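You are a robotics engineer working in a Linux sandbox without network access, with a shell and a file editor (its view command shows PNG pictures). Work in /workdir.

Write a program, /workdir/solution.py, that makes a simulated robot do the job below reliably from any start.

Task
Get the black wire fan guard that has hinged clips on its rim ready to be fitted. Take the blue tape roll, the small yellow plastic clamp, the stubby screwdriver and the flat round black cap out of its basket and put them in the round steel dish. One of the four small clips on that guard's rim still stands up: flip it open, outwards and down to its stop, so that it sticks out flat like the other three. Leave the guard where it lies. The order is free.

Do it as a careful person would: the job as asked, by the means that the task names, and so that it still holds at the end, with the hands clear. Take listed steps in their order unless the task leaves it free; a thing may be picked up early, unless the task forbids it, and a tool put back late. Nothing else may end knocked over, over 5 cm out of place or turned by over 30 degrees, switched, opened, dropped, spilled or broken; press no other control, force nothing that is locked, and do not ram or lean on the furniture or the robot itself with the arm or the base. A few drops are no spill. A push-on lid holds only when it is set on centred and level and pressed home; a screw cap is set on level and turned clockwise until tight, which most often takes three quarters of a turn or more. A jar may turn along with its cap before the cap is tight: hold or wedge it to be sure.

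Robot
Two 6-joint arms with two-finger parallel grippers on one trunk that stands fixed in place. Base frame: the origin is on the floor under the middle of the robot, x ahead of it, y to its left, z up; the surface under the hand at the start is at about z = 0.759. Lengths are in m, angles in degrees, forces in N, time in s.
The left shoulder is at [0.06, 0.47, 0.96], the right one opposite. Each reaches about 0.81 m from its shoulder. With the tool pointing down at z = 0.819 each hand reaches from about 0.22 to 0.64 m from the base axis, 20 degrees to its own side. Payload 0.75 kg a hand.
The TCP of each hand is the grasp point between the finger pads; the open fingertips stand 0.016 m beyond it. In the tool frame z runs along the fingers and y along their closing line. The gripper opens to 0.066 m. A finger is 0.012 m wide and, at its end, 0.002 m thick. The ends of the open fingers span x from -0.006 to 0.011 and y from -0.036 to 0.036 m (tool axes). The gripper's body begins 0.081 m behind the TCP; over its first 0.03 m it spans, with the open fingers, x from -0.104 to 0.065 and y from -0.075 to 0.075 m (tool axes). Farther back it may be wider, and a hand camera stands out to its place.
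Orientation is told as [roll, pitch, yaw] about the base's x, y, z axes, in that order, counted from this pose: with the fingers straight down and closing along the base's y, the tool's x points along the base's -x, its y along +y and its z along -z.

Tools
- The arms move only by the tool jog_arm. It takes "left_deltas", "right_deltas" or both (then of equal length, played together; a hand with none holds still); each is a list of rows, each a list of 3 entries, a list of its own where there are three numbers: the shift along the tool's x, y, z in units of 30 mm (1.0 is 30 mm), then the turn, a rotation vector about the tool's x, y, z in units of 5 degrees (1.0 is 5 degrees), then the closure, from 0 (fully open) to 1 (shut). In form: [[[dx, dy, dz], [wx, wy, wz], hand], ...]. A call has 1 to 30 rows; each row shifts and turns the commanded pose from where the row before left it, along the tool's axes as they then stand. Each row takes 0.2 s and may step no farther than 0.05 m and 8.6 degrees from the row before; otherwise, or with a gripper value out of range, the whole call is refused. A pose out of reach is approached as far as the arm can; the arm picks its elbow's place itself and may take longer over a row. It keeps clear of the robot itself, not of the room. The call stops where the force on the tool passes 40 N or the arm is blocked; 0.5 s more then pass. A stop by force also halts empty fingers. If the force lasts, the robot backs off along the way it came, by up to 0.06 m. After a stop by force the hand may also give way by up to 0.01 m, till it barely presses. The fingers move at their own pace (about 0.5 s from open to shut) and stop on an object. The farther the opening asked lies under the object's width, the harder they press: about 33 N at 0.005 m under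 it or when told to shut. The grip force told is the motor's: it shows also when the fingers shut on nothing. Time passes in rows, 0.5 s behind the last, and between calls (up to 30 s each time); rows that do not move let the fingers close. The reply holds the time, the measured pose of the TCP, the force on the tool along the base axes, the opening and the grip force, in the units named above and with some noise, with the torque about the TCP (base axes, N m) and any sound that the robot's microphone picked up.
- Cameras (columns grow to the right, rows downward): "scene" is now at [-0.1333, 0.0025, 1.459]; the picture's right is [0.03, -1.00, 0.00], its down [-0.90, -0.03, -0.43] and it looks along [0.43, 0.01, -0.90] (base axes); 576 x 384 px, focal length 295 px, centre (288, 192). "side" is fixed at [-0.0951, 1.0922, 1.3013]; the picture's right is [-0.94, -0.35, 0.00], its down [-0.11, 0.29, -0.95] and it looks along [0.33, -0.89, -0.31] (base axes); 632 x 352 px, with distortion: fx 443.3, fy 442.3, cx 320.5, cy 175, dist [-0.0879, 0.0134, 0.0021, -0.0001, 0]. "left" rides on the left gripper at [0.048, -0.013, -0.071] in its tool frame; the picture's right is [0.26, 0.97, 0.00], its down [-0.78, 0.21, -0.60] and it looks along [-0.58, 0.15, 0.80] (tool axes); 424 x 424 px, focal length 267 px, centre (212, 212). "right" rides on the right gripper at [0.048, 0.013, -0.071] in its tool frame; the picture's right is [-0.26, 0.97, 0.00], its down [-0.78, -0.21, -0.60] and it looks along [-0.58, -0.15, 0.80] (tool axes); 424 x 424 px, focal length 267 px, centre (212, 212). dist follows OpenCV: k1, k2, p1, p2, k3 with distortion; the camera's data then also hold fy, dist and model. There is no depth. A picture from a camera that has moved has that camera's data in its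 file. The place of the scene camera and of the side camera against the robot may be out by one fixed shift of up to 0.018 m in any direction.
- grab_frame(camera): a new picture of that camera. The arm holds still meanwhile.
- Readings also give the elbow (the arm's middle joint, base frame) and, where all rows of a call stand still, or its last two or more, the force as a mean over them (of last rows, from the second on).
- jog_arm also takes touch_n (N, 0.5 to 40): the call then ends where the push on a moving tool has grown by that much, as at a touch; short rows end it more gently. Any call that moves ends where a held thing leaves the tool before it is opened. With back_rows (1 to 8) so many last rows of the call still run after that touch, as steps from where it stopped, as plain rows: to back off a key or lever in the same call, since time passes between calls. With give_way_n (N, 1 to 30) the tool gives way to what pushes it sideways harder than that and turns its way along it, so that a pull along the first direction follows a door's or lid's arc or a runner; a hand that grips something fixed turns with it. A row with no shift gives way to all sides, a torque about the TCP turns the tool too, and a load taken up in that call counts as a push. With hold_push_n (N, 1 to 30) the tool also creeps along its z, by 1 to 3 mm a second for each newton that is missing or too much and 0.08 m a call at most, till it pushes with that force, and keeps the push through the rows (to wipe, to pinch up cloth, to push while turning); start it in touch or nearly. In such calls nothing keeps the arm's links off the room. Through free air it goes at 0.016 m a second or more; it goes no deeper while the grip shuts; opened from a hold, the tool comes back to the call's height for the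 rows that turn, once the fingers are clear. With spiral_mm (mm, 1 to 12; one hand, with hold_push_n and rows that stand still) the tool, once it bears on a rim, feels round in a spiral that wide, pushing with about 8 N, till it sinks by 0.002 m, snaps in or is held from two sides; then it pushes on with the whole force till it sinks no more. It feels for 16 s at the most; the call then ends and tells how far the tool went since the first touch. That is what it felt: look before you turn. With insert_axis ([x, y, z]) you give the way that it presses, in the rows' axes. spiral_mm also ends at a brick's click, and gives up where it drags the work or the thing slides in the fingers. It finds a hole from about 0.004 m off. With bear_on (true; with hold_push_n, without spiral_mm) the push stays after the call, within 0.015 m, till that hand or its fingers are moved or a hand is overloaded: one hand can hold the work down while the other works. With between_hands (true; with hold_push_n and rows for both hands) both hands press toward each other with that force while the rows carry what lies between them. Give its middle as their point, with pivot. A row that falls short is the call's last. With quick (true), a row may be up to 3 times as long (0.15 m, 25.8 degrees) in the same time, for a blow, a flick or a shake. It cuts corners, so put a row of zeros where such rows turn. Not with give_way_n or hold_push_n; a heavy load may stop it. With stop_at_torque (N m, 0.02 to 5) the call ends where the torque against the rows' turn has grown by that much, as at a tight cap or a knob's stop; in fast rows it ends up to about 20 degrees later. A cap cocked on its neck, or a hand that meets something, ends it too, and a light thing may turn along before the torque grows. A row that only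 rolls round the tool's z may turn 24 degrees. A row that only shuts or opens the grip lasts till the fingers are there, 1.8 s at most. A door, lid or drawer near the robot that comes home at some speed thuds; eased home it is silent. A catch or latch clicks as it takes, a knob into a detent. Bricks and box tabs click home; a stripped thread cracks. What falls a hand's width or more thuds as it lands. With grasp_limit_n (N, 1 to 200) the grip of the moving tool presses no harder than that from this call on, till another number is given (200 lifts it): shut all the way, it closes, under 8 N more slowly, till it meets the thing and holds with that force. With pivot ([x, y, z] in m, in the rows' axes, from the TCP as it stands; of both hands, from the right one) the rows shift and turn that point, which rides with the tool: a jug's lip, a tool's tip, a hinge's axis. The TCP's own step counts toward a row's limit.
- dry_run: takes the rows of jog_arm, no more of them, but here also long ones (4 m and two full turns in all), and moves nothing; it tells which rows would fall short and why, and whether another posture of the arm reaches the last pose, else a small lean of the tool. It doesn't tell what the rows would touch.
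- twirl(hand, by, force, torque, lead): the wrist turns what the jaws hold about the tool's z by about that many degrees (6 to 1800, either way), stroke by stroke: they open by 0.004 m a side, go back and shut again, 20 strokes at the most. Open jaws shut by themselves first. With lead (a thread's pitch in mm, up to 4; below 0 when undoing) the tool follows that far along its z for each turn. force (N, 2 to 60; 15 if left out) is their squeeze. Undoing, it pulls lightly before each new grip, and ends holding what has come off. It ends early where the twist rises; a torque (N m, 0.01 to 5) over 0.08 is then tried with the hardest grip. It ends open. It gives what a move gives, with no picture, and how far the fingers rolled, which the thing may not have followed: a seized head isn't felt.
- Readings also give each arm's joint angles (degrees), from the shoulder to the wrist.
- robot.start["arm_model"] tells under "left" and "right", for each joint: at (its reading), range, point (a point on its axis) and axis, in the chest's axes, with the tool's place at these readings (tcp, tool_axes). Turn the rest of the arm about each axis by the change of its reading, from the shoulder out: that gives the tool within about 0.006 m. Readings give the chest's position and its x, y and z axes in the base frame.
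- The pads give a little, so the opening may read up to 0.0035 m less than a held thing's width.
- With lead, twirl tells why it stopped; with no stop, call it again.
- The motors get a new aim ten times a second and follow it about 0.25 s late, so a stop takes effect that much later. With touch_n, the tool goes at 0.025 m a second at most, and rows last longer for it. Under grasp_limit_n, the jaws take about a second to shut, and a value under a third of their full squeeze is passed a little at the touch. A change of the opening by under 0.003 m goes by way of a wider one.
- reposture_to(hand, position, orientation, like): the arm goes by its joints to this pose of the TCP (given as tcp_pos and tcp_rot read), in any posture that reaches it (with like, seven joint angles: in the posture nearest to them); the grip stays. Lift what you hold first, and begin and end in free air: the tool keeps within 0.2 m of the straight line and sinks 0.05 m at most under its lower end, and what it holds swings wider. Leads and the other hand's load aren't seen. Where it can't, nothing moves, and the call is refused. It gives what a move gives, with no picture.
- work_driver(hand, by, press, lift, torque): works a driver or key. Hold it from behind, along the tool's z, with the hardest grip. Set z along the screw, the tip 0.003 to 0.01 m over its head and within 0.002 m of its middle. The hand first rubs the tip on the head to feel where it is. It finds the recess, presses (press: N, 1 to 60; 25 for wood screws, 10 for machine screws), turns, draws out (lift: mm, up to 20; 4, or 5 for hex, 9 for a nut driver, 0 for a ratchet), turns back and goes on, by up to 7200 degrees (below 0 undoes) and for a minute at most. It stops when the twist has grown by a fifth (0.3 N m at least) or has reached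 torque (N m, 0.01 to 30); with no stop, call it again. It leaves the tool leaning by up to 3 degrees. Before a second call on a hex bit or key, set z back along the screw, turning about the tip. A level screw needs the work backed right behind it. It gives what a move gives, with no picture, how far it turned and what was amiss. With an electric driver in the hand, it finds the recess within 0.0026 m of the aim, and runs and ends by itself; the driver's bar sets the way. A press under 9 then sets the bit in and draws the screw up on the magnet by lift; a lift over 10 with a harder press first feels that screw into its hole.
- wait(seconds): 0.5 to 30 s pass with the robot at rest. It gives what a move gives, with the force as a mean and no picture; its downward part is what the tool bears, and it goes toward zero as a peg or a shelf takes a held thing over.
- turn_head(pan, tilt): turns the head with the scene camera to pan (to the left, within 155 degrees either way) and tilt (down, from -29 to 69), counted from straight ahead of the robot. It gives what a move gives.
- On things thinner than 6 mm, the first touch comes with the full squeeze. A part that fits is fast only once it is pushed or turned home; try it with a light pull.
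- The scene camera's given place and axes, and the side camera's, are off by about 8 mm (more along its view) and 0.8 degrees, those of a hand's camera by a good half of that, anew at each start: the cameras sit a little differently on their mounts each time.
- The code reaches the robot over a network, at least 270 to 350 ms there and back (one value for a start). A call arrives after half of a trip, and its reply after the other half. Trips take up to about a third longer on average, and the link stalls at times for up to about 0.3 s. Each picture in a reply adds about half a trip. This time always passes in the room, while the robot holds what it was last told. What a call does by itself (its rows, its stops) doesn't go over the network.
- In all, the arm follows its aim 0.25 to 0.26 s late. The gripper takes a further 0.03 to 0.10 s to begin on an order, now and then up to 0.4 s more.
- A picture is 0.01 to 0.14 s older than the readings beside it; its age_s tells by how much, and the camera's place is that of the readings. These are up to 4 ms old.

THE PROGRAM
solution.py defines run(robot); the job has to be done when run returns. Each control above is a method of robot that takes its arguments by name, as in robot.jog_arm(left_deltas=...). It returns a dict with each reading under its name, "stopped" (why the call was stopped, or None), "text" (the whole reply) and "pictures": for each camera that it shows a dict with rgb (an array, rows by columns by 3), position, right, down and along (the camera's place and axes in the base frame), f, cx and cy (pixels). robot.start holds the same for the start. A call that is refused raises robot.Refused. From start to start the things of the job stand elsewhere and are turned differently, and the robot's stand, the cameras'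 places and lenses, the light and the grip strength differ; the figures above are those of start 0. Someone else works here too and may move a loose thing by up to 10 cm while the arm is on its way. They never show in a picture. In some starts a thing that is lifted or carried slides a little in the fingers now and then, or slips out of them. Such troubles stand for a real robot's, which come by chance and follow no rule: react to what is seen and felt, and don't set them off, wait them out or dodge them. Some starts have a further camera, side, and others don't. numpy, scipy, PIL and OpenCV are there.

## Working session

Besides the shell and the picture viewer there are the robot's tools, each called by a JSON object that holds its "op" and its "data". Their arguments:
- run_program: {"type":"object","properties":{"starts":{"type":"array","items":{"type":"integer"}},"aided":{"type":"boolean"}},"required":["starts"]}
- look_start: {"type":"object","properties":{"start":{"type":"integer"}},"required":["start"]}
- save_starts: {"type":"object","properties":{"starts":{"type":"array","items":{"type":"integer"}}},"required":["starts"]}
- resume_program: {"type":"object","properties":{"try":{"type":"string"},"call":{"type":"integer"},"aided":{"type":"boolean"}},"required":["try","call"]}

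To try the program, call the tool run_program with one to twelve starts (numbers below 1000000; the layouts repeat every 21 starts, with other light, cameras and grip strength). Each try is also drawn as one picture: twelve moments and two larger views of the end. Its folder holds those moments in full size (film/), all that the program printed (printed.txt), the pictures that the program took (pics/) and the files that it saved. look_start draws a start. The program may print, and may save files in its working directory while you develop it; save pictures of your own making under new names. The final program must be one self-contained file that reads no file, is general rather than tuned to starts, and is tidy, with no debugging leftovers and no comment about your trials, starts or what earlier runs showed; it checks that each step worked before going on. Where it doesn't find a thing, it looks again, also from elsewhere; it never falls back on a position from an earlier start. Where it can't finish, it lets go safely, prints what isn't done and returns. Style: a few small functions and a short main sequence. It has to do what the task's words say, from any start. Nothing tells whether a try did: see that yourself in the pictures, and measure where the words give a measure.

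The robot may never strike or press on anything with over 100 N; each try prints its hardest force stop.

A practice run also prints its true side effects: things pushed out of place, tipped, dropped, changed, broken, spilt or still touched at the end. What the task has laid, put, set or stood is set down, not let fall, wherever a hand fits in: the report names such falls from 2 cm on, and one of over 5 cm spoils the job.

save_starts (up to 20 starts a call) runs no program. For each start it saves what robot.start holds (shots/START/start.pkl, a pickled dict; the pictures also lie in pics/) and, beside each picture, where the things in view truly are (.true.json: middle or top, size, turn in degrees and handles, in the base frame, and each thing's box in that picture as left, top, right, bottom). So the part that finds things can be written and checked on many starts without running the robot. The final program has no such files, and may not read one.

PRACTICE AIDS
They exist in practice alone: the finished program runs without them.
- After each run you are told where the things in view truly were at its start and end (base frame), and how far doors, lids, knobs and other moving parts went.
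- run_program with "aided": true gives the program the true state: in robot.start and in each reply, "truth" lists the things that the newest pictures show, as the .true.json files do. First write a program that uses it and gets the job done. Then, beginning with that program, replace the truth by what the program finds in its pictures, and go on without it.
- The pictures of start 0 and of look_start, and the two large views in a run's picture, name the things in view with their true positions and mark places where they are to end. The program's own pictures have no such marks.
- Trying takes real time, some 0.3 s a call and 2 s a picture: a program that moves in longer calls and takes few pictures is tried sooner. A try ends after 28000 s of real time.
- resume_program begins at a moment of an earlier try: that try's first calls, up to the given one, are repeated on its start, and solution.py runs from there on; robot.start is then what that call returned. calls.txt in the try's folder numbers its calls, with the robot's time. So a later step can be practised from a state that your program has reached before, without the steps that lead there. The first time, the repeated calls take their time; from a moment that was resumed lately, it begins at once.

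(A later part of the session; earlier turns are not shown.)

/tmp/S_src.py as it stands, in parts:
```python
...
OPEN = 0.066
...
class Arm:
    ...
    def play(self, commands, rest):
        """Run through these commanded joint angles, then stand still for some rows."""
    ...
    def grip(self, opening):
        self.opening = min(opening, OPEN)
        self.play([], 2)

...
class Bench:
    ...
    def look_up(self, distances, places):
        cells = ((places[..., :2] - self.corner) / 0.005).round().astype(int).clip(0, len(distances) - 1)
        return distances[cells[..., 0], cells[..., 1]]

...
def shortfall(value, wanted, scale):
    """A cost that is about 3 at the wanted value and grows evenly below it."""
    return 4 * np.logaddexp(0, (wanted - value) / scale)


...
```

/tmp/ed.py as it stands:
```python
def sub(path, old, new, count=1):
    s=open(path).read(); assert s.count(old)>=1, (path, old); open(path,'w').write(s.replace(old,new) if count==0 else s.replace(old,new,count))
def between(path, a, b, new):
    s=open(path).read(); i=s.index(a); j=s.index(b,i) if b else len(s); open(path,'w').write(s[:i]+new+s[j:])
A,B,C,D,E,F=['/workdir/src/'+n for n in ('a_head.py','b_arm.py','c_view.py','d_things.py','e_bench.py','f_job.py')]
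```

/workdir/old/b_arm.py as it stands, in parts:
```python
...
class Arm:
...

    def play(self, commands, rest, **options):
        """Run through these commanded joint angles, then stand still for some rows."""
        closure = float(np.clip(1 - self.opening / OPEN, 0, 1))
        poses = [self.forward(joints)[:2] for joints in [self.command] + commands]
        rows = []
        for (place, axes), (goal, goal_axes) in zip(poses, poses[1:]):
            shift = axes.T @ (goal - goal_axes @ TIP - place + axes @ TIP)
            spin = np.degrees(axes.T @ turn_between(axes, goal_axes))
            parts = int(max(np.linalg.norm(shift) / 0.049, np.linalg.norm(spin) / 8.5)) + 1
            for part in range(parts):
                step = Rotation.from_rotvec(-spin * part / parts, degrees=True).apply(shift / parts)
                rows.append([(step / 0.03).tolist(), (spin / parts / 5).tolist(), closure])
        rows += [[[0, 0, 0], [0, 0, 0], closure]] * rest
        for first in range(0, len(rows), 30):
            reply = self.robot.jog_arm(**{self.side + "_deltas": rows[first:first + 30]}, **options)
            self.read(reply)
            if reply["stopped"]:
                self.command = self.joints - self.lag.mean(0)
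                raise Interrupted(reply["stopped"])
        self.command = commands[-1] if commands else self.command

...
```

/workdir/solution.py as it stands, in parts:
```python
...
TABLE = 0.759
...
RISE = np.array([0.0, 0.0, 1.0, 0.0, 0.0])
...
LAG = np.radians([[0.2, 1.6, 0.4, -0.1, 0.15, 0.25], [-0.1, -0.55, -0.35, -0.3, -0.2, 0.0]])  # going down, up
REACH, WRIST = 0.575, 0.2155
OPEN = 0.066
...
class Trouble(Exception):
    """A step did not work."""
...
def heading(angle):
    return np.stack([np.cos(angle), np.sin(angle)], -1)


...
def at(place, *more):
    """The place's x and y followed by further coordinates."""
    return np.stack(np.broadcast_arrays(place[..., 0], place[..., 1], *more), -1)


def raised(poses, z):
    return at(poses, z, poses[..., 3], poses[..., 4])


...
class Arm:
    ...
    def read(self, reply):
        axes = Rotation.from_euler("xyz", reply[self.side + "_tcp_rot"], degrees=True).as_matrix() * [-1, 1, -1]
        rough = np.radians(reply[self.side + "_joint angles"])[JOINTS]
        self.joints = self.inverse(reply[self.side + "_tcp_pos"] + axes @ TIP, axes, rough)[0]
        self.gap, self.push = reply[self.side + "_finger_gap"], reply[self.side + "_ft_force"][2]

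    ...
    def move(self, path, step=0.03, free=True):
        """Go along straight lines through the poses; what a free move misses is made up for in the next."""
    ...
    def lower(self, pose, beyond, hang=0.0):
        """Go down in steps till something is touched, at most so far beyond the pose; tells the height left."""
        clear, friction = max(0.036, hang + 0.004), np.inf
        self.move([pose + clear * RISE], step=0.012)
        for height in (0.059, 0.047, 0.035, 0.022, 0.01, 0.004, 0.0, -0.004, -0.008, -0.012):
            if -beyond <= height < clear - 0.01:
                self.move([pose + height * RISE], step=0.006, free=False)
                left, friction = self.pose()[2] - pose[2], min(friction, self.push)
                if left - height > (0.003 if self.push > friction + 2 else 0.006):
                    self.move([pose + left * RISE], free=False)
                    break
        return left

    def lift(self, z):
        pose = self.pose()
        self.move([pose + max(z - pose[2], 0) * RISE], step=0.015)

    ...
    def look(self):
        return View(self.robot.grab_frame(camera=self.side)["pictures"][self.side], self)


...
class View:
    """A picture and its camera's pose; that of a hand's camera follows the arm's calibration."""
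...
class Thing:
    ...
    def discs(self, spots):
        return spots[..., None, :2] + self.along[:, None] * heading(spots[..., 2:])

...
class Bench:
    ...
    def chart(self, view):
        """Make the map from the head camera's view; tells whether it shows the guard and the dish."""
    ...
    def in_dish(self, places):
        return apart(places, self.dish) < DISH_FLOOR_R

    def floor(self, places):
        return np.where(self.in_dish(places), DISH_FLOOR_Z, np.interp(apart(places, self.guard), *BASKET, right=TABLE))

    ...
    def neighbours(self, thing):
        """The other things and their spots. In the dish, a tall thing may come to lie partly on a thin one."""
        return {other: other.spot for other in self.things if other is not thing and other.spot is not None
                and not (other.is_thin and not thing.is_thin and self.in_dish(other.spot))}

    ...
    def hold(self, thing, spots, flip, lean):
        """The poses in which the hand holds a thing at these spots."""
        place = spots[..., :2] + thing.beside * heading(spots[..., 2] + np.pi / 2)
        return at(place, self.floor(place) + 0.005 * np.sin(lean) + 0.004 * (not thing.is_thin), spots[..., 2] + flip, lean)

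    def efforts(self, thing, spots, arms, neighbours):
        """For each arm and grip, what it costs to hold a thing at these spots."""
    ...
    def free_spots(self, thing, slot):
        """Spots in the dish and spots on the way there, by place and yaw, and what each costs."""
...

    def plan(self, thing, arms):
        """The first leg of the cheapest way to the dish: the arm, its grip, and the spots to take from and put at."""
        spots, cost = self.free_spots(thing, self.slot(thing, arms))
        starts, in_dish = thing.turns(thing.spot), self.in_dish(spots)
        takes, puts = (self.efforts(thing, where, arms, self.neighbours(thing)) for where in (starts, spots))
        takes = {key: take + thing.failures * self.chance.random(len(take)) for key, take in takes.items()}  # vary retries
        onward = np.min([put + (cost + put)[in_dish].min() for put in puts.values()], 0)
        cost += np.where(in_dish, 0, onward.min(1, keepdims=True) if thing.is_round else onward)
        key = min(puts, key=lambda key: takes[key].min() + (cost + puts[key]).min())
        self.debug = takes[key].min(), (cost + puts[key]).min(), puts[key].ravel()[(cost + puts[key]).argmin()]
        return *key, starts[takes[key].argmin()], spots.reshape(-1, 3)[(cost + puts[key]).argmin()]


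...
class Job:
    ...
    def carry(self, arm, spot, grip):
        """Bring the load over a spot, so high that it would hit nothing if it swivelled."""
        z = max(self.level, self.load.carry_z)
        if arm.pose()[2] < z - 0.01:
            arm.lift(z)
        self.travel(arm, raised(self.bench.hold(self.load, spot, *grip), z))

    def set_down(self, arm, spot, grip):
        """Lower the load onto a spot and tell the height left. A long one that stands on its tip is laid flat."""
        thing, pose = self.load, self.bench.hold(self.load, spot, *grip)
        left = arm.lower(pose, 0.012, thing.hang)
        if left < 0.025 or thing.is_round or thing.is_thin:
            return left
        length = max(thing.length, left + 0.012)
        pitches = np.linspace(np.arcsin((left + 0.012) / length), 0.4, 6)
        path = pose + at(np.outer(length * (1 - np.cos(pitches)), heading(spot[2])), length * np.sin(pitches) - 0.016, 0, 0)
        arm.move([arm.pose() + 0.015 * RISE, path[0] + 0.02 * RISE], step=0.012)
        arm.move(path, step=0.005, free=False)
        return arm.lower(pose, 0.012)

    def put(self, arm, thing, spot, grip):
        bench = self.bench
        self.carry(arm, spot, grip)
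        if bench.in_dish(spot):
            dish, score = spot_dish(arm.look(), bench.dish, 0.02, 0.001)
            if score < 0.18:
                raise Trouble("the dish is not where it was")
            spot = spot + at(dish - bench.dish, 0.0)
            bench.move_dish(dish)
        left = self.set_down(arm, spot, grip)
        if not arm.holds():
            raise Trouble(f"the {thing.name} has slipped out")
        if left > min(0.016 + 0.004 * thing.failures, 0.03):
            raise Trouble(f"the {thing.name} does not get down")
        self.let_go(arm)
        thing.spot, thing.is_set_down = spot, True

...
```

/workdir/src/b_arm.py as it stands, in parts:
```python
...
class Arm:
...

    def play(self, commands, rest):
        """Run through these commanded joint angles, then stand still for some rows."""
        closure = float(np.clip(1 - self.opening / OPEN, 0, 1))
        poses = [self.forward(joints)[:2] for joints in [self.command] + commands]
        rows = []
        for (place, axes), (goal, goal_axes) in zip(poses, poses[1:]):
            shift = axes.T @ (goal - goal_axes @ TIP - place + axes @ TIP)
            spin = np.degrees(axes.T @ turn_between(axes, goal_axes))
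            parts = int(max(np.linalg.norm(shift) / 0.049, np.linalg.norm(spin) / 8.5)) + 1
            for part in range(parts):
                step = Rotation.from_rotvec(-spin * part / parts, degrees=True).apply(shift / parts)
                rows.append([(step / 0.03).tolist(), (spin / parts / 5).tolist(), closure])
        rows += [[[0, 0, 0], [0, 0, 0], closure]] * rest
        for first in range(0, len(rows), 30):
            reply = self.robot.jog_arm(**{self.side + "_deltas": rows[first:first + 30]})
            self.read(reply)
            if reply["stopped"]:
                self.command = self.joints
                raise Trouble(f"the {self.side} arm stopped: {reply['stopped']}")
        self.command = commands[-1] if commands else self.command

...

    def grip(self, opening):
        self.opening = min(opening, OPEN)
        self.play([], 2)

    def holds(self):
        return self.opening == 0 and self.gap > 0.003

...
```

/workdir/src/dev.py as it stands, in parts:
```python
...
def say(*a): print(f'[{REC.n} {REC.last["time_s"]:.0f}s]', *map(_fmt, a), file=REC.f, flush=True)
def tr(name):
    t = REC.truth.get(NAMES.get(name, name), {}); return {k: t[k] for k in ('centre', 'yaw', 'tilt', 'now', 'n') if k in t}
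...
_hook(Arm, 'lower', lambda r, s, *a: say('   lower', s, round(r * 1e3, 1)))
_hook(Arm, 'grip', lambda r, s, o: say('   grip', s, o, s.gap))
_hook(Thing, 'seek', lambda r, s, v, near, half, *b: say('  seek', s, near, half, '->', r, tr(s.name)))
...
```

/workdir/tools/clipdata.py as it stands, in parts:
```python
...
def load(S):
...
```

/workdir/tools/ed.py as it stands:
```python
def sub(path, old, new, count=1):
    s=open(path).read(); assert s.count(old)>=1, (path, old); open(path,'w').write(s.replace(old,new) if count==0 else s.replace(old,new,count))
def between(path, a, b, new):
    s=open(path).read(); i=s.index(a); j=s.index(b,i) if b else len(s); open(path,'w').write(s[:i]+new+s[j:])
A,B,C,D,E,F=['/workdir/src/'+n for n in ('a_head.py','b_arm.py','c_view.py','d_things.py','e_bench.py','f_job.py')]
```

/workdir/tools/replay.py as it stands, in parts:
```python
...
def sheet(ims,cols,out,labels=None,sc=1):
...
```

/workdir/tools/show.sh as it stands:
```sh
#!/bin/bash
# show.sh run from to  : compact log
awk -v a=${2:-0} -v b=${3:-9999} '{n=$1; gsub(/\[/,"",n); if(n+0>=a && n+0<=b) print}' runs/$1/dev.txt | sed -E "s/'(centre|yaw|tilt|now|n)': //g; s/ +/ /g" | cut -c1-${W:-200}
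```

```bash
cd /workdir; export OMP_NUM_THREADS=1; sed -n 80,86p runs/015_start20/calls.txt | cut -c1-150; sed -n 147,152p runs/013_start16/calls.txt | cut -c1-150; W=150 tools/show.sh 013_start16 136 151 | grep -E "PLAN|grip"; python3 - <<'E'
exec(open('/workdir/tools/ed.py').read())
between(B,"        clear, friction = max(0.036","    def lift(self",'''        clear = max(0.036, hang + 0.004)
        self.move([pose + clear * RISE], step=0.012)
        for height in (0.059, 0.047, 0.035, 0.022, 0.01, 0.004, 0.0, -0.004, -0.008, -0.012):
            if -beyond <= height < clear - 0.01:
                self.move([pose + height * RISE], step=0.006, free=False)
                left = self.pose()[2] - pose[2]
                if left - height > (0.003 if self.push > FRICTION else 0.006 + 0.2 * height):
                    self.move([pose + left * RISE], free=False)
                    break
        return left

''')
sub(A,"REACH, WRIST =","FRICTION = 6.8  # the most that the upward force reads on the way down through free air\nREACH, WRIST =")
sub(E,"    def plan(self, thing, arms):",'''    def clear_spot(self, thing, arm, grip):
        """A spot on the bare bench that the arm reaches along the thing's whole length."""
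        spots, cost = self.free_spots(thing, at(self.dish, 0.0))
        for end in (spots, at(thing.discs(spots)[..., -1, :], spots[..., 2])):
            cost += self.efforts(thing, end, [arm], self.neighbours(thing))[arm, grip]
        return spots.reshape(-1, 3)[np.where(self.floor(spots) > TABLE, np.inf, cost).argmin()]

    def plan(self, thing, arms):''')
between(F,"    def set_down(self","    def put(self",'''    def set_down(self, arm, spot, grip):
        """Lower the load onto a spot and tell the height left."""
        thing = self.load
        left = arm.lower(self.bench.hold(thing, spot, *grip), 0.012, thing.hang)
        if left > 0.025 and not (thing.is_round or thing.is_thin):
            self.lay_flat(arm, grip)
            raise Trouble(f"the {thing.name} has swivelled in the fingers")
        return left

    def lay_flat(self, arm, grip):
        """Stand a load that hangs tip down on the bare bench, and lead its handle down round the tip."""
        thing, spot = self.load, self.bench.clear_spot(self.load, arm, grip)
        pose, along = self.bench.hold(thing, spot, *grip), at(heading(spot[2]), 0, 0, 0)
        self.carry(arm, spot, grip)
        for _ in range(3):
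            left = arm.lower(pose, 0.012, thing.hang)
            if left < 0.012:
                break
            length = max(thing.length, left + 0.012)
            pitches = np.linspace(np.arcsin((left + 0.012) / length), 0.4, 6)[:, None]
            path = pose + length * (1 - np.cos(pitches)) * along + (length * np.sin(pitches) - 0.016) * RISE
            arm.move([arm.pose() + 0.015 * RISE, path[0] + 0.02 * RISE], step=0.012)
            for goal in path:
                arm.move([goal], step=0.005, free=False)
                if arm.pose()[2] > goal[2] + 0.012:
                    break
        self.let_go(arm)

''')
E
cat > tools/mkresume.py <<'E'
"""mkresume.py run n side flip lean : solution.py that restores the job's state at picture n and runs src/exp5.py"""
import sys,pickle,base64,zlib,glob,numpy as np
run,n,side,flip,lean=sys.argv[1],int(sys.argv[2]),sys.argv[3],float(sys.argv[4]),float(sys.argv[5])
D=pickle.load(open(f'/workdir/runs/{run}/log.pkl','rb'))
e=[e for e in D['log'] if e['n']==n][0]; scene=[x for x in D['log'] if x['n']<n and 'scene' in x['pic']][-1]['pic']['scene']
def plain(x):
    if isinstance(x,dict): return {k:plain(v) for k,v in x.items()}
    if isinstance(x,np.ndarray): return ('np',x.tobytes(),str(x.dtype),x.shape)
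    return x
st=dict(start={k:v for k,v in D['start'].items() if k not in('pictures','truth')},scene=scene,extra=e['extra'],dish=e['dish'],spots=e['spots'],side=side,grip=(flip*np.pi,lean))
src=''.join(open(p).read() for p in sorted(glob.glob('/workdir/src/[a-z]_*.py')))+open('/workdir/src/dev.py').read()
src+=f"\nimport base64,zlib\nSTATE=_pk.loads(zlib.decompress(base64.b64decode({base64.b64encode(zlib.compress(pickle.dumps(plain(st))))!r})))\n"+open('/workdir/src/exp5.py').read()
open('/workdir/solution.py','w').write(src)
E
cat > src/exp5.py <<'E'
def _un(x):
    if isinstance(x, dict): return {k: _un(v) for k, v in x.items()}
    if isinstance(x, tuple) and len(x) == 4 and x[0] == 'np': return np.frombuffer(x[1], x[2]).reshape(x[3]).copy()
    return x
def _run(robot):
    st = _un(STATE); robot.start = st['start']; robot.last = st['start']
    job = Job(robot); bench = job.bench
    bench.chart(View(st['scene'])); bench.dish = st['dish']; job.clip_is_open = job.clip_was_pushed = True
    for t in bench.things:
        t.spot = st['spots'][t.name]; t.is_set_down = bool(t.spot is not None and bench.in_dish(t.spot))
    r = robot.wait(seconds=0.5)
    for a in job.arms:
        a.read(r); a.error, a.lens = st['extra'][a.side]['error'], st['extra'][a.side]['lens']; a.command = a.joints - LAG[0]
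    arm = job.arms[st['side'] == 'right']; arm.opening = 0.0; job.load = bench.things[2]
    arm.move([raised(arm.pose(), job.load.carry_z + 0.01)]); arm.move([raised(arm.pose(), job.load.carry_z)])
    _let = job.let_go
    def let_go(a): a.look(); say('TRUTH', tr('stubby screwdriver')); _let(a)
    job.let_go = let_go
    job.lay_flat(arm, st['grip'])
    arm.look(); say('TRUTH', tr('stubby screwdriver'))
E
python3 tools/mkresume.py 015_start20 83 left 0 0.2
```

```text
80 159.8 s jog_arm
81 162.4 s jog_arm
82 165.8 s jog_arm
83 166.1 s grab_frame
84 167.9 s jog_arm
85 169.3 s jog_arm
86 170.9 s jog_arm
147 271.9 s jog_arm
148 274.3 s jog_arm
149 276.2 s jog_arm
150 276.5 s grab_frame
151 278.6 s jog_arm
152 280.4 s jog_arm
[136 249s] PLAN stubby screwdriver (right (0.0 0.0) [ 0.339 -0.041 5.7596] [ 0.383 -0.146 0. ]) (0.2902 0.7553 0.4271)
[139 259s] PLAN stubby screwdriver (right (0.0 0.0) [ 0.3626 -0.0498 5.8596] [ 0.383 -0.146 0. ]) (0.4179 0.7553 0.4271)
[147 272s] grip right 0.0 0.0321
```

{"op": "resume_program", "data": {"try": "015_start20", "call": 83, "aided": true}}

```text
start 20: the program ran to its end; ended at 243 s after 48 calls; force stops 0; side effects: none; picture: runs/016_start20/film.png
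truly, at the start (base frame, m): base cap middle [0.45, 0.18, 0.768], turned -90.0 degrees; steel parts dish middle [0.39, -0.05, 0.78], turned -20.0 degrees; plain yoke clamp middle [0.37, 0.18, 0.767], turned -45.0 degrees; insulating tape middle [0.36, 0.26, 0.773], turned -90.0 degrees; stubby screwdriver middle [0.44, 0.26, 0.779], turned 0.0 degrees; left front guard clip middle [0.377, 0.099, 0.815], turned to 0.0 degrees (shut 0.0, open 90.0); right back guard clip middle [0.468, 0.361, 0.797], turned to 90.0 degrees (shut 0.0, open 90.0); left back guard clip middle [0.3, 0.322, 0.797], turned to 90.0 degrees (shut 0.0, open 90.0); rear fan guard middle [0.41, 0.23, 0.784], turned 0.0 degrees; right front guard clip middle [0.549, 0.195, 0.797], turned to 90.0 degrees (shut 0.0, open 90.0); motor screw middle [0.719, 0.197, 0.763], turned 93.0 degrees
truly, at the end (base frame, m): base cap middle [0.387, -0.021, 0.777], turned -76.0 degrees; steel parts dish middle [0.39, -0.05, 0.78], turned -19.0 degrees; plain yoke clamp middle [0.389, -0.092, 0.776], turned -63.0 degrees; insulating tape middle [0.356, 0.258, 0.773], turned -86.0 degrees; stubby screwdriver middle [0.302, 0.043, 0.775], turned -153.0 degrees; left front guard clip middle [0.383, 0.091, 0.797], turned to 90.0 degrees (shut 0.0, open 90.0); rear fan guard middle [0.408, 0.232, 0.784], turned 4.0 degrees; left back guard clip middle [0.293, 0.316, 0.797], turned to 90.0 degrees (shut 0.0, open 90.0); right front guard clip middle [0.549, 0.206, 0.797], turned to 90.0 degrees (shut 0.0, open 90.0); right back guard clip middle [0.458, 0.366, 0.797], turned to 90.0 degrees (shut 0.0, open 90.0); fan propeller middle [0.632, -0.601, 0.778], turned -90.0 degrees; motor screw middle [0.719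, 0.197, 0.763], turned 93.0 degrees
truly, parts that move: left front guard clip turns from 0 (shut) to 90 (open) degrees: 0 at the start, 0 to 90 on the way, 90 at the end; right back guard clip turns from 0 (shut) to 90 (open) degrees: 90 at the start, 90 to 90 on the way, 90 at the end; left back guard clip turns from 0 (shut) to 90 (open) degrees: 90 at the start, 90 to 90 on the way, 90 at the end; right front guard clip turns from 0 (shut) to 90 (open) degrees: 90 at the start, 90 to 90 on the way, 90 at the end; meter switch turns from 0 (shut) to 90 (open) degrees: 0 at the start, 0 to 0 on the way, 0 at the end
```

```bash
cd /workdir; export OMP_NUM_THREADS=1; W=170 tools/show.sh 016_start20; python3 tools/mkresume.py 013_start16 150 right 0 0.0
```

```text
[0 0s] dish ([ 0.388 -0.042] 0.5265) [ 38. -42.] {[0.39, -0.05, 0.78], -19.0, 0, 0}
[0 0s] clips [257. 141. 67. 347.]
[0 0s] CHART True (0.3217 0.5265) [0.41 0.238] [ 0.388 -0.042] {[0.408, 0.232, 0.784], 4.0, 0, 0} {[0.39, -0.05, 0.78], -19.0, 0, 0}
[2 169s] mv l [ 0.35 -0.043 0.894 -1.051 0.189] err [-1.8 -0.2 -2.9] [-0.3 -0.6] gap 0.0331 32.7 F (-13.7 24.3 -6.1) elb 43
[3 170s] mv l [ 0.348 -0.043 0.884 -1.057 0.179] err [ -1.7 2.5 -20. ] [ 0.1 -1.9] gap 0.0331 33.3 F (2.7 -5.3 4.9) elb 44
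[4 172s] mv l [ 0.346 -0.041 0.884 -1.055 0.145] err [-1.1 0.6 -6.9] [-0. -0.8] gap 0.0331 33.2 F (1.0 -1.6 -8.0) elb 41
[5 176s] mv l [ 0.319 0.06 0.884 -2.618 0.2 ] err [-0.9 -1.6 2.5] [-0.1 0.1] gap 0.0331 33.1 F (8.9 -13.4 -3.4) elb 73
[6 178s] mv l [0.319 0.06 0.835 3.665 0.2 ] err [ 1.8 -1.4 2.2] [-0.3 -0.1] gap 0.0325 33.1 F (2.4 -4.0 5.0) elb 77
[7 180s] mv l [0.319 0.06 0.823 3.665 0.2 ] err [-0.9 0.3 -0.1] [0.1 0. ] gap 0.0325 32.4 F (4.3 -3.1 7.4) elb 78
[8 181s] mv l [0.319 0.06 0.811 3.665 0.2 ] err [ 0.1 -1.7 12. ] [0.2 0.1] gap 0.0325 32.9 F (-1.3 2.9 17.3) elb 78
[9 182s] mv l [0.319 0.06 0.823 3.665 0.2 ] err [-0.1 0.3 -0.2] [-0.1 -0.1] gap 0.0325 33.0 F (-11.6 15.1 -0.2) elb 78
[9 182s] lower left 59.0
[10 185s] mv l [0.258 0.025 0.839 3.665 0.2 ] err [-2.2 0.7 -1.2] [ 0.2 -0.2] gap 0.0325 32.8 F (0.8 1.7 -8.1) elb 79
[11 187s] mv l [0.258 0.025 0.819 3.665 0.2 ] err [ 1.2 -0.4 -0.5] [ 0.1 -0.3] gap 0.0325 33.1 F (-0.3 -0.4 4.5) elb 79
[12 189s] mv l [0.272 0.033 0.817 3.665 0.2 ] err [-0.7 1.5 -2.8] [-0.1 -0. ] gap 0.0325 32.6 F (3.7 -6.8 2.8) elb 80
[13 191s] mv l [0.286 0.041 0.811 3.665 0.2 ] err [-6.8 -4.1 1.3] [-0.3 0.7] gap 0.0325 32.9 F (-15.5 15.4 0.9) elb 79
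[14 193s] mv l [0.298 0.048 0.802 3.665 0.2 ] err [-7.3 -6.3 2.9] [-0.6 0.9] gap 0.0325 32.9 F (-3.5 -5.7 6.5) elb 79
[15 195s] mv l [0.308 0.054 0.79 3.665 0.2 ] err [-7.2 -5.3 3.3] [-0.8 0.6] gap 0.0324 33.2 F (-2.8 -2.3 7.5) elb 79
[16 197s] mv l [0.315 0.058 0.776 3.665 0.2 ] err [-5.8 -4.7 2.6] [-0.8 0.6] gap 0.0324 32.9 F (-3.7 -1.9 7.4) elb 80
[17 199s] mv l [0.319 0.06 0.835 3.665 0.2 ] err [ 1.2 -0.6 -0.8] [-0.2 -0.1] gap 0.0324 32.9 F (2.9 -2.7 -8.6) elb 77
[18 200s] mv l [0.319 0.06 0.823 3.665 0.2 ] err [0.4 0.2 0.2] [0.1 0. ] gap 0.0324 32.8 F (2.4 -3.9 4.7) elb 78
[19 202s] mv l [0.319 0.06 0.811 3.665 0.2 ] err [-0.3 -0.4 1.1] [ 0. -0.] gap 0.0324 32.8 F (3.2 -3.9 4.1) elb 78
[20 203s] mv l [0.319 0.06 0.799 3.665 0.2 ] err [ 0.8 -0.3 0.2] [-0.1 0. ] gap 0.0324 32.8 F (2.6 -4.2 4.8) elb 79
[21 205s] mv l [0.319 0.06 0.786 3.665 0.2 ] err [-0.7 0.3 0.9] [0.1 0. ] gap 0.0324 33.3 F (3.9 -3.6 5.1) elb 79
[22 207s] mv l [0.319 0.06 0.774 3.665 0.2 ] err [-2.7 -2. 3.4] [-0.1 0.3] gap 0.0324 33.2 F (0.1 -1.0 8.2) elb 79
[23 208s] mv l [0.319 0.06 0.777 3.665 0.2 ] err [-2.1 -1. 0.1] [0.1 0.3] gap 0.0324 32.9 F (-12.9 14.4 2.0) elb 79
[23 208s] lower left 13.4
[24 210s] mv l [0.315 0.058 0.793 3.665 0.2 ] err [ 0.3 0.4 -0.8] [0.1 0.2] gap 0.0324 32.7 F (12.5 -16.3 -6.8) elb 79
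[25 211s] mv l [0.315 0.058 0.773 3.665 0.2 ] err [-0.4 -0.8 3.1] [-0.3 -0.1] gap 0.0324 32.6 F (3.8 -2.8 6.5) elb 80
[26 212s] mv l [0.315 0.058 0.774 3.665 0.2 ] err [-1.1 -0.3 1.9] [-0.2 0.1] gap 0.0324 32.7 F (-12.2 14.7 2.2) elb 79
[27 214s] mv l [0.315 0.058 0.774 3.665 0.2 ] err [-0.9 -0.2 1.7] [-0.1 0.1] gap 0.0324 33.0 F (0.7 -2.6 4.6) elb 79
[28 215s] mv l [0.315 0.058 0.774 3.665 0.2 ] err [-0.9 -0. 1.1] [-0.1 0.1] gap 0.0324 33.2 F (5.0 -6.5 6.0) elb 80
[29 216s] mv l [0.315 0.058 0.774 3.665 0.2 ] err [-0.8 0.2 0.9] [0. 0.1] gap 0.0324 33.1 F (-0.3 0.4 4.6) elb 80
[30 217s] mv l [0.315 0.058 0.774 3.665 0.2 ] err [-0.9 0.2 0.6] [0. 0.1] gap 0.0324 32.9 F (-0.3 0.3 5.3) elb 79
[31 220s] mv l [0.319 0.06 0.835 3.665 0.2 ] err [-0.8 0.3 0.3] [-0.2 0.1] gap 0.0324 33.1 F (-0.3 0.0 -9.1) elb 77
[32 221s] mv l [0.319 0.06 0.823 3.665 0.2 ] err [ 0.7 -0.8 1.4] [0.2 0. ] gap 0.0324 33.3 F (2.4 -3.9 5.0) elb 78
[33 223s] mv l [0.319 0.06 0.811 3.665 0.2 ] err [ 1.3 -1. 2. ] [ 0.1 -0.1] gap 0.0324 32.6 F (3.6 -3.3 4.9) elb 78
[34 224s] mv l [0.319 0.06 0.799 3.665 0.2 ] err [ 1.8 -0.8 1.2] [ 0.3 -0. ] gap 0.0324 32.5 F (2.4 -3.7 3.8) elb 78
[35 226s] mv l [0.319 0.06 0.786 3.665 0.2 ] err [ 1.1 -0.9 2.7] [ 0.5 -0.1] gap 0.0324 32.7 F (2.7 -3.0 4.3) elb 79
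[36 228s] mv l [0.319 0.06 0.774 3.665 0.2 ] err [ 0.1 -2.4 4. ] [0.2 0.1] gap 0.0324 33.3 F (3.1 -3.7 7.3) elb 79
[37 229s] mv l [0.319 0.06 0.778 3.665 0.2 ] err [ 0. -0.9 -0.1] [0.2 0.1] gap 0.0324 32.4 F (-10.7 13.5 1.5) elb 79
[37 229s] lower left 14.0
[38 230s] mv l [0.315 0.058 0.794 3.665 0.2 ] err [ 0.3 -1.5 0.3] [ 0.3 -0.2] gap 0.0324 33.5 F (11.0 -14.4 -7.3) elb 79
[39 232s] mv l [0.315 0.058 0.774 3.665 0.2 ] err [-0.1 -0.7 1.6] [-0.1 -0.2] gap 0.0324 32.7 F (-0.3 0.6 4.8) elb 79
[40 234s] mv l [0.315 0.058 0.774 3.665 0.2 ] err [-0.3 -0.7 1.4] [ 0. -0.2] gap 0.0324 33.1 F (-1.5 0.9 4.5) elb 80
[41 235s] mv l [0.315 0.058 0.774 3.665 0.2 ] err [-0.5 -0.7 1.3] [ 0. -0.1] gap 0.0324 32.7 F (-2.1 2.3 5.7) elb 80
[42 236s] mv l [0.315 0.058 0.774 3.665 0.2 ] err [-0.6 -0.7 1. ] [ 0. -0.1] gap 0.0324 33.1 F (-1.9 1.2 5.7) elb 79
[43 237s] mv l [0.315 0.058 0.774 3.665 0.2 ] err [-0.5 -0.7 0.8] [ 0. -0.1] gap 0.0324 32.8 F (-2.0 1.9 5.1) elb 79
[44 238s] mv l [0.315 0.058 0.774 3.665 0.2 ] err [-0.6 -0.7 0.6] [ 0. -0.1] gap 0.0324 33.5 F (-2.7 1.3 5.8) elb 79
[45 238s] TRUTH {[0.297, 0.044, 0.776], -155.0, 23, 45}
[46 240s] grip left 0.0394 0.0394
[47 242s] mv l [ 0.315 0.058 0.83 -2.618 0.202] err [-0.1 0.7 0.7] [-0.1 -0.1] gap 0.0394 0.0 F (-1.3 1.5 -9.1) elb 78
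[48 242s] TRUTH {[0.302, 0.043, 0.775], -153.0, 0, 48}
```

{"op": "resume_program", "data": {"try": "013_start16", "call": 150, "aided": true}}

```text
start 16: the program ran to its end; ended at 335 s after 31 calls; force stops 0; side effects: none; picture: runs/017_start16/film.png
truly, at the start (base frame, m): base cap middle [0.45, 0.13, 0.768], turned -90.0 degrees; steel parts dish middle [0.393, -0.161, 0.78], turned 166.0 degrees; plain yoke clamp middle [0.37, 0.13, 0.767], turned -45.0 degrees; insulating tape middle [0.36, 0.21, 0.773], turned -90.0 degrees; stubby screwdriver middle [0.44, 0.21, 0.779], turned 0.0 degrees; left front guard clip middle [0.377, 0.049, 0.815], turned to 0.0 degrees (shut 0.0, open 90.0); left back guard clip middle [0.3, 0.272, 0.797], turned to 90.0 degrees (shut 0.0, open 90.0); rear fan guard middle [0.41, 0.18, 0.784], turned 0.0 degrees; right back guard clip middle [0.468, 0.311, 0.797], turned to 90.0 degrees (shut 0.0, open 90.0); right front guard clip middle [0.549, 0.145, 0.797], turned to 90.0 degrees (shut 0.0, open 90.0)
truly, at the end (base frame, m): base cap middle [0.379, -0.197, 0.777], turned -89.0 degrees; steel parts dish middle [0.404, -0.183, 0.78], turned 167.0 degrees; plain yoke clamp middle [0.435, -0.152, 0.776], turned -104.0 degrees; insulating tape middle [0.362, 0.212, 0.773], turned -89.0 degrees; stubby screwdriver middle [0.327, -0.026, 0.769], turned -97.0 degrees; left front guard clip middle [0.38, 0.044, 0.797], turned to 90.0 degrees (shut 0.0, open 90.0); rear fan guard middle [0.413, 0.184, 0.784], turned 1.0 degrees; right front guard clip middle [0.552, 0.151, 0.797], turned to 90.0 degrees (shut 0.0, open 90.0); left back guard clip middle [0.302, 0.273, 0.797], turned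 to 90.0 degrees (shut 0.0, open 90.0); right back guard clip middle [0.469, 0.315, 0.797], turned to 90.0 degrees (shut 0.0, open 90.0); long self-tapping screw middle [0.679, 0.16, 0.763], turned -154.0 degrees
truly, parts that move: left front guard clip turns from 0 (shut) to 90 (open) degrees: 0 at the start, 0 to 90 on the way, 90 at the end; left back guard clip turns from 0 (shut) to 90 (open) degrees: 90 at the start, 90 to 90 on the way, 90 at the end; right back guard clip turns from 0 (shut) to 90 (open) degrees: 90 at the start, 90 to 90 on the way, 90 at the end; right front guard clip turns from 0 (shut) to 90 (open) degrees: 90 at the start, 90 to 90 on the way, 90 at the end
```

```bash
cd /workdir; export OMP_NUM_THREADS=1; W=170 tools/show.sh 017_start16 4; python3 - <<'E'
import sys; sys.path.insert(0,'tools')
from replay import *
ims=[]
for r in ('016_start20','017_start16'):
    D=pickle.load(open(f'runs/{r}/log.pkl','rb'))
    for e in D['log']: ims.append(list(e['pic'].values())[0]['rgb'])
sheet(ims,4,'/tmp/a.png',None,0.9)
E
```

```text
[4 285s] mv r [ 0.326 -0.066 0.884 1.309 0. ] err [ 1.5 1.5 -1. ] [-0.2 -0.5] gap 0.0334 33.2 F (-4.0 -10.4 -0.1) elb 75
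[5 287s] mv r [ 0.326 -0.066 0.834 1.309 0. ] err [1.6 1.3 1.9] [-0.2 0. ] gap 0.0334 32.7 F (1.0 2.3 5.2) elb 79
[6 289s] mv r [ 0.326 -0.066 0.822 1.309 0. ] err [1.4 5.3 7.6] [0.1 1.3] gap 0.0334 32.8 F (8.4 13.5 16.1) elb 80
[7 290s] mv r [ 0.326 -0.066 0.83 1.309 0. ] err [-0.3 0.9 0.4] [0.1 0.2] gap 0.0334 33.6 F (7.7 14.3 -3.4) elb 80
[7 290s] lower right 66.6
[8 293s] mv r [0.347 0.01 0.846 1.309 0. ] err [ 1.1 -1.4 -1.8] [ 0.3 -0.1] gap 0.0334 32.5 F (-13.1 -26.5 -1.9) elb 46
[9 295s] mv r [0.347 0.01 0.826 1.309 0. ] err [0.4 1.5 3.6] [0.2 0.5] gap 0.0334 33.1 F (6.4 9.4 10.5) elb 48
[10 297s] mv r [ 0.342 -0.008 0.823 1.309 0. ] err [-0.3 4.4 6.2] [-0.1 1. ] gap 0.0334 33.1 F (12.2 24.2 1.7) elb 57
[11 299s] mv r [ 0.338 -0.024 0.817 1.309 0. ] err [-0.3 7.5 12.7] [-0.2 1.9] gap 0.0334 33.5 F (10.2 22.3 4.1) elb 65
[12 301s] mv r [ 0.326 -0.066 0.834 1.309 0. ] err [-1.4 1.4 -2.4] [-0.3 0. ] gap 0.0334 32.9 F (10.5 18.9 -6.0) elb 79
[13 303s] mv r [ 0.326 -0.066 0.822 1.309 0. ] err [-0.9 2.8 6.5] [-0.3 0.9] gap 0.0334 34.0 F (4.4 9.8 11.7) elb 80
[14 304s] mv r [ 0.326 -0.066 0.828 1.309 0. ] err [-1.3 -0.1 0.4] [0.1 0. ] gap 0.0334 33.0 F (-10.7 -16.5 0.5) elb 80
[14 304s] lower right 65.5
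[15 307s] mv r [0.347 0.009 0.844 1.309 0. ] err [0. 0.4 1.7] [0.3 0.1] gap 0.0334 32.9 F (-13.5 -26.3 -1.5) elb 47
[16 309s] mv r [0.347 0.009 0.824 1.309 0. ] err [-0.2 1.2 3.3] [0. 0.4] gap 0.0334 33.1 F (8.3 15.6 11.5) elb 48
[17 311s] mv r [ 0.342 -0.009 0.822 1.309 0. ] err [-0.8 3.1 5.6] [-0.2 0.8] gap 0.0334 32.8 F (11.8 24.8 1.8) elb 58
[18 313s] mv r [ 0.338 -0.025 0.816 1.309 0. ] err [-0.4 6.5 12.3] [-0.2 2. ] gap 0.0334 33.6 F (9.8 21.7 4.0) elb 65
[19 315s] mv r [ 0.326 -0.066 0.834 1.309 0. ] err [-1.6 -1.4 -1.7] [-0.2 0. ] gap 0.0334 32.6 F (10.7 19.4 -5.8) elb 80
[20 316s] mv r [ 0.326 -0.066 0.822 1.309 0. ] err [2.1 1.3 6.1] [-0.1 0.4] gap 0.0334 32.9 F (-9.5 -15.7 3.7) elb 80
[21 318s] mv r [ 0.326 -0.066 0.81 1.309 0. ] err [ 2.5 6.9 16.2] [-0.1 1.9] gap 0.0334 33.2 F (3.7 6.2 16.0) elb 80
[22 319s] mv r [ 0.326 -0.066 0.826 1.309 0. ] err [-0.1 -0.4 -0.5] [-0. -0.1] gap 0.0334 32.7 F (-5.2 -8.0 -1.5) elb 80
[22 319s] lower right 63.2
[23 322s] mv r [0.346 0.007 0.842 1.309 0. ] err [ 1.2 -0.7 0.3] [ 0.3 -0.3] gap 0.0334 33.7 F (-13.3 -25.2 -2.0) elb 48
[24 324s] mv r [0.346 0.007 0.822 1.309 0. ] err [-1.8 2.6 2.7] [0.2 0.2] gap 0.0334 33.4 F (-5.4 -11.9 5.0) elb 49
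[25 326s] mv r [ 0.341 -0.01 0.82 1.309 0. ] err [-0.7 4.7 4.9] [0.1 0.7] gap 0.0334 32.4 F (12.1 25.4 0.2) elb 58
[26 328s] mv r [ 0.337 -0.026 0.814 1.309 0. ] err [ 0.9 6.6 11.5] [0.1 1.7] gap 0.0334 33.2 F (10.8 23.5 2.4) elb 65
[27 331s] mv r [ 0.333 -0.04 0.804 1.309 0. ] err [ 2.7 9.5 21.9] [0.2 2.9] gap 0.0334 33.3 F (0.2 1.7 4.3) elb 71
[28 331s] TRUTH {[0.328, -0.021, 0.803], -114.0, 103, 28}
[29 333s] grip right 0.0404 0.0405
[30 334s] mv r [ 0.336 -0.034 0.83 1.313 0.04 ] err [-0.1 0.2 -2.1] [-0.1 -0.2] gap 0.0405 0.1 F (-1.3 0.1 -9.4) elb 71
[31 334s] TRUTH {[0.327, -0.026, 0.769], -97.0, 154, 31}
```

View /tmp/a.png

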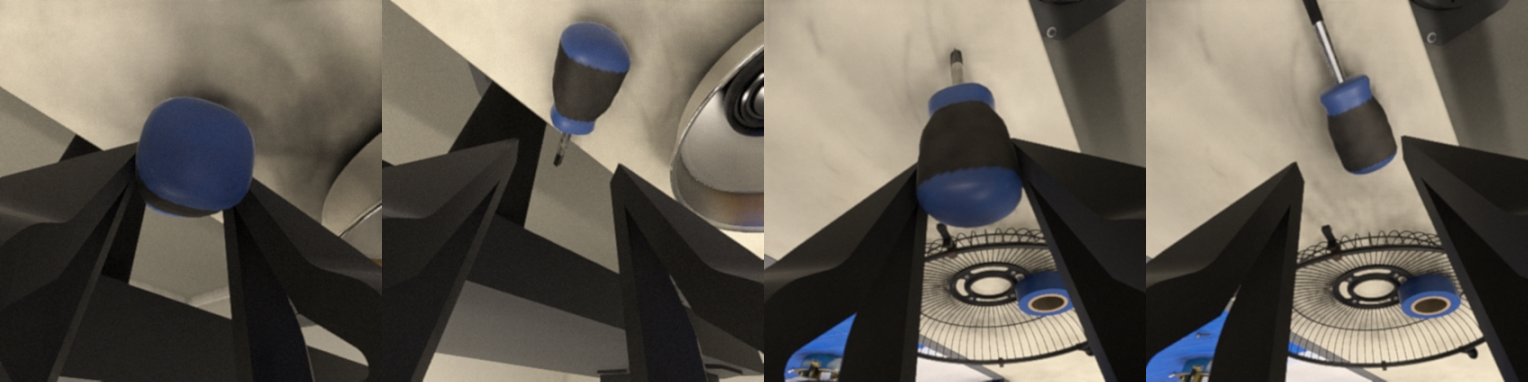

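```bash
cd /workdir; export OMP_NUM_THREADS=1; python3 - <<'E'
exec(open('/workdir/tools/ed.py').read())
sub(B,"def play(self, commands, rest):","def play(self, commands, rest, **options):")
sub(B,'rows[first:first + 30]})','rows[first:first + 30]}, **options)')
sub(B,"    def holds(self):",'''    def limit_squeeze(self, force):
        self.play([], 2, grasp_limit_n=force)

    def holds(self):''')
between(F,"        self.carry(arm, spot, grip)\n        for _ in range(3):","    def put(self",'''        self.carry(arm, spot, grip)
        for squeeze in (8, 4, 2):
            left = arm.lower(pose, 0.012, thing.hang)
            if left < 0.02:
                break
            length = max(thing.length, left + 0.012)
            pitches = np.linspace(np.arcsin((left + 0.012) / length), 0.4, 6)[:, None]
            path = pose + length * (1 - np.cos(pitches)) * along + (length * np.sin(pitches) - 0.018) * RISE
            arm.move([arm.pose() + 0.015 * RISE, path[0] + 0.02 * RISE], step=0.012)
            arm.limit_squeeze(squeeze)
            for goal in path:
                arm.move([goal], step=0.005, free=False)
                if arm.pose()[2] > goal[2] + 0.015:
                    break
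            arm.limit_squeeze(200)
        self.let_go(arm)

''')
sub(E,"        return spots.reshape(-1, 3)[np.where(self.floor","        cost += shortfall(self.look_up(self.to_edge, thing.discs(spots)).min(-1), 0.04, 0.01)\n        return spots.reshape(-1, 3)[np.where(self.floor")
E
python3 tools/mkresume.py 013_start16 150 right 0 0.0
```

```text
(no output)
```

{"op": "resume_program", "data": {"try": "013_start16", "call": 150, "aided": true}}

```text
start 16: the program ran to its end; ended at 343 s after 38 calls; force stops 0; side effects: none; picture: runs/018_start16/film.png
truly, at the start (base frame, m): base cap middle [0.45, 0.13, 0.768], turned -90.0 degrees; steel parts dish middle [0.393, -0.161, 0.78], turned 166.0 degrees; plain yoke clamp middle [0.37, 0.13, 0.767], turned -45.0 degrees; insulating tape middle [0.36, 0.21, 0.773], turned -90.0 degrees; stubby screwdriver middle [0.44, 0.21, 0.779], turned 0.0 degrees; left front guard clip middle [0.377, 0.049, 0.815], turned to 0.0 degrees (shut 0.0, open 90.0); left back guard clip middle [0.3, 0.272, 0.797], turned to 90.0 degrees (shut 0.0, open 90.0); rear fan guard middle [0.41, 0.18, 0.784], turned 0.0 degrees; right back guard clip middle [0.468, 0.311, 0.797], turned to 90.0 degrees (shut 0.0, open 90.0); right front guard clip middle [0.549, 0.145, 0.797], turned to 90.0 degrees (shut 0.0, open 90.0)
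truly, at the end (base frame, m): base cap middle [0.379, -0.197, 0.777], turned -89.0 degrees; steel parts dish middle [0.404, -0.183, 0.78], turned 167.0 degrees; plain yoke clamp middle [0.435, -0.152, 0.776], turned -104.0 degrees; insulating tape middle [0.362, 0.212, 0.773], turned -89.0 degrees; stubby screwdriver middle [0.315, -0.068, 0.768], turned -109.0 degrees; left front guard clip middle [0.38, 0.044, 0.797], turned to 90.0 degrees (shut 0.0, open 90.0); rear fan guard middle [0.413, 0.184, 0.784], turned 1.0 degrees; right front guard clip middle [0.552, 0.151, 0.797], turned to 90.0 degrees (shut 0.0, open 90.0); left back guard clip middle [0.302, 0.273, 0.797], turned to 90.0 degrees (shut 0.0, open 90.0); right back guard clip middle [0.469, 0.315, 0.797], turned to 90.0 degrees (shut 0.0, open 90.0); long self-tapping screw middle [0.679, 0.16, 0.763], turned -154.0 degrees; motor screw middle [0.719, 0.147, 0.763], turned 93.0 degrees
truly, parts that move: left front guard clip turns from 0 (shut) to 90 (open) degrees: 0 at the start, 0 to 90 on the way, 90 at the end; left back guard clip turns from 0 (shut) to 90 (open) degrees: 90 at the start, 90 to 90 on the way, 90 at the end; right back guard clip turns from 0 (shut) to 90 (open) degrees: 90 at the start, 90 to 90 on the way, 90 at the end; right front guard clip turns from 0 (shut) to 90 (open) degrees: 90 at the start, 90 to 90 on the way, 90 at the end
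```

```bash
cd /workdir; W=170 tools/show.sh 018_start16 4
```

```text
[4 286s] mv r [ 0.326 -0.066 0.884 1.309 0. ] err [ 0.1 2. -0.4] [-0.2 -0.1] gap 0.0334 33.7 F (-9.9 -17.2 -2.7) elb 75
[5 288s] mv r [ 0.326 -0.066 0.834 1.309 0. ] err [1.7 1.3 1.7] [-0.1 0. ] gap 0.0334 32.8 F (2.1 2.5 3.9) elb 79
[6 289s] mv r [ 0.326 -0.066 0.822 1.309 0. ] err [1.7 4. 7.9] [0.1 1.1] gap 0.0334 33.3 F (8.2 13.4 15.5) elb 80
[7 291s] mv r [ 0.326 -0.066 0.83 1.309 0. ] err [1.4 3.9 0.1] [0.2 1.1] gap 0.0334 33.4 F (8.3 13.4 5.9) elb 80
[7 291s] lower right 66.9
[8 294s] mv r [0.347 0.01 0.844 1.309 0. ] err [ 1.4 -1.9 -3. ] [0.3 0.1] gap 0.0334 33.5 F (-13.0 -26.4 -1.9) elb 47
[10 297s] mv r [0.347 0.01 0.824 1.309 0. ] err [0.1 4.6 3.3] [-0.2 0.7] gap 0.0339 8.3 F (13.3 23.3 11.7) elb 47
[11 299s] mv r [ 0.342 -0.007 0.822 1.309 0. ] err [-0.4 4.6 5.2] [-0.1 0.5] gap 0.0339 7.5 F (12.7 24.6 1.1) elb 56
[12 301s] mv r [ 0.338 -0.024 0.815 1.309 0. ] err [ 0.1 6.7 11.9] [-0.1 1.5] gap 0.0339 7.7 F (10.4 19.8 2.9) elb 64
[13 303s] mv r [ 0.334 -0.039 0.805 1.309 0. ] err [ 1.9 11.6 22.7] [0.1 2.8] gap 0.0339 7.5 F (9.6 19.4 9.9) elb 70
[15 306s] mv r [ 0.326 -0.066 0.834 1.309 0. ] err [-1.7 1.2 -2.4] [ 0.2 -0.3] gap 0.0332 31.9 F (11.1 20.1 -5.0) elb 79
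[16 308s] mv r [ 0.326 -0.066 0.822 1.309 0. ] err [-0.3 1.6 5.2] [-0. 0.4] gap 0.0332 31.7 F (2.5 8.4 10.3) elb 80
[17 309s] mv r [ 0.326 -0.066 0.827 1.309 0. ] err [-1.2 -0.1 1.5] [-0. -0.3] gap 0.0332 31.8 F (-11.3 -16.6 0.3) elb 80
[17 309s] lower right 64.2
[18 312s] mv r [0.346 0.008 0.841 1.309 0. ] err [0.7 0. 1.4] [-0.1 -0.2] gap 0.0332 31.1 F (-13.0 -26.4 -2.0) elb 47
[20 315s] mv r [0.346 0.008 0.821 1.309 0. ] err [0.8 2.7 4.1] [0.2 0.7] gap 0.0339 3.1 F (9.6 16.9 9.1) elb 49
[21 317s] mv r [ 0.342 -0.01 0.819 1.309 0. ] err [-1.3 -0.2 -3.8] [-0.1 -0.3] gap 0.0339 5.2 F (13.5 26.4 -4.5) elb 58
[22 319s] mv r [ 0.337 -0.026 0.813 1.309 0. ] err [-0.8 0.3 -2.3] [-0. -0.1] gap 0.0339 4.7 F (12.1 22.7 -5.4) elb 66
[23 321s] mv r [ 0.333 -0.04 0.803 1.309 0. ] err [-0.3 -0. -2.1] [-0.1 -0.1] gap 0.0339 4.6 F (10.9 21.4 -6.0) elb 72
[24 323s] mv r [ 0.33 -0.052 0.79 1.309 0. ] err [-1.6 0.4 -1.1] [-0.2 0. ] gap 0.0339 5.2 F (10.4 20.6 -6.2) elb 77
[25 325s] mv r [ 0.328 -0.06 0.775 1.309 0. ] err [ 0. -0. 0.3] [-0.2 0. ] gap 0.0339 4.8 F (2.9 6.1 3.1) elb 80
[27 328s] mv r [ 0.326 -0.066 0.834 1.309 0. ] err [-0.7 0. -3.3] [-0. -0.1] gap 0.0332 31.1 F (0.5 3.2 -9.3) elb 80
[28 329s] mv r [ 0.326 -0.066 0.822 1.309 0. ] err [1.9 1. 3. ] [-0. 0.4] gap 0.0332 31.7 F (1.5 2.2 4.5) elb 80
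[29 331s] mv r [ 0.326 -0.066 0.81 1.309 0. ] err [0.6 0.4 4.5] [-0.1 0.4] gap 0.0332 31.2 F (2.9 3.0 6.0) elb 81
[30 333s] mv r [ 0.326 -0.066 0.798 1.309 0. ] err [0.9 0.8 5.5] [-0.1 0.4] gap 0.0332 30.9 F (3.1 2.2 4.1) elb 81
[31 334s] mv r [ 0.326 -0.066 0.785 1.309 0. ] err [-0.6 -0.8 3. ] [0.4 0.1] gap 0.0332 31.1 F (-2.1 -3.5 4.9) elb 82
[32 336s] mv r [ 0.326 -0.066 0.773 1.309 0. ] err [1.2 0.9 5.1] [-0.2 0.5] gap 0.0332 31.6 F (-4.6 -9.9 2.8) elb 82
[33 338s] mv r [ 0.326 -0.066 0.767 1.309 0. ] err [1.9 1.7 7. ] [-0.3 0.7] gap 0.0332 30.8 F (-3.9 -8.8 5.4) elb 82
[34 339s] mv r [ 0.326 -0.066 0.774 1.309 0. ] err [-0.3 -0.3 0. ] [ 0.1 -0.1] gap 0.0332 31.0 F (-8.0 -13.9 -0.3) elb 82
[34 339s] lower right 11.0
[35 339s] TRUTH {[0.313, -0.069, 0.773], -110.0, 154, 35}
[36 341s] grip right 0.0402 0.0403
[37 343s] mv r [ 0.326 -0.065 0.83 1.307 0.002] err [-0.6 0.8 1.2] [0.1 0.2] gap 0.0403 0.0 F (-0.7 -0.7 -9.7) elb 80
[38 343s] TRUTH {[0.315, -0.068, 0.768], -109.0, 166, 38}
```

```bash
cd /workdir; export OMP_NUM_THREADS=1; python3 - <<'E'
exec(open('/workdir/tools/ed.py').read())
between(B,"    def grip(self","    def holds(self):",'''    def grip(self, opening, squeeze=200):
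        self.opening = min(opening, OPEN)
        self.play([], 2, grasp_limit_n=squeeze)

''')
between(F,"    def lay_flat(self","    def put(self",'''    def lay_flat(self, arm, grip):
        """Tilt a load that hangs tip down, and lead its handle down round the tip, loosely held, on the bare bench."""
        thing, spot = self.load, self.bench.clear_spot(self.load, arm, grip)
        pose, pitches = self.bench.hold(thing, spot, *grip), np.linspace(1.2, 0.4, 6)
        shifts = np.outer(thing.length * (1 - np.cos(pitches)), heading(spot[2]))
        path = pose + at(shifts, thing.length * np.sin(pitches) - 0.01, 0, np.linspace(0.4, 0, 6) * np.cos(grip[0]))
        self.carry(arm, spot, grip)
        arm.move([raised(path[0], thing.carry_z), path[0] + 0.015 * RISE])
        arm.grip(0.0, squeeze=4)
        arm.move(path, step=0.005, free=False)
        arm.lower(pose, 0.012)
        self.let_go(arm)

''')
between(E,"    def clear_spot(self","    def plan(self",'''    def clear_spot(self, thing, arm, grip):
        """A spot on the bare bench, well away from its edge, for what this arm holds."""
        spots, cost = self.free_spots(thing, at(self.dish, 0.0))
        cost += self.efforts(thing, spots, [arm], self.neighbours(thing))[arm, grip]
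        cost += shortfall(self.look_up(self.to_edge, thing.discs(spots)).min(-1), 0.04, 0.01)
        return spots.reshape(-1, 3)[np.where(self.floor(spots) > TABLE, np.inf, cost).argmin()]

''')
sub('/workdir/src/dev.py',"lambda r, s, o: say('   grip'","lambda r, s, o, **k: say('   grip'")
E
python3 tools/mkresume.py 013_start16 150 right 0 0.0
```

```text
(no output)
```

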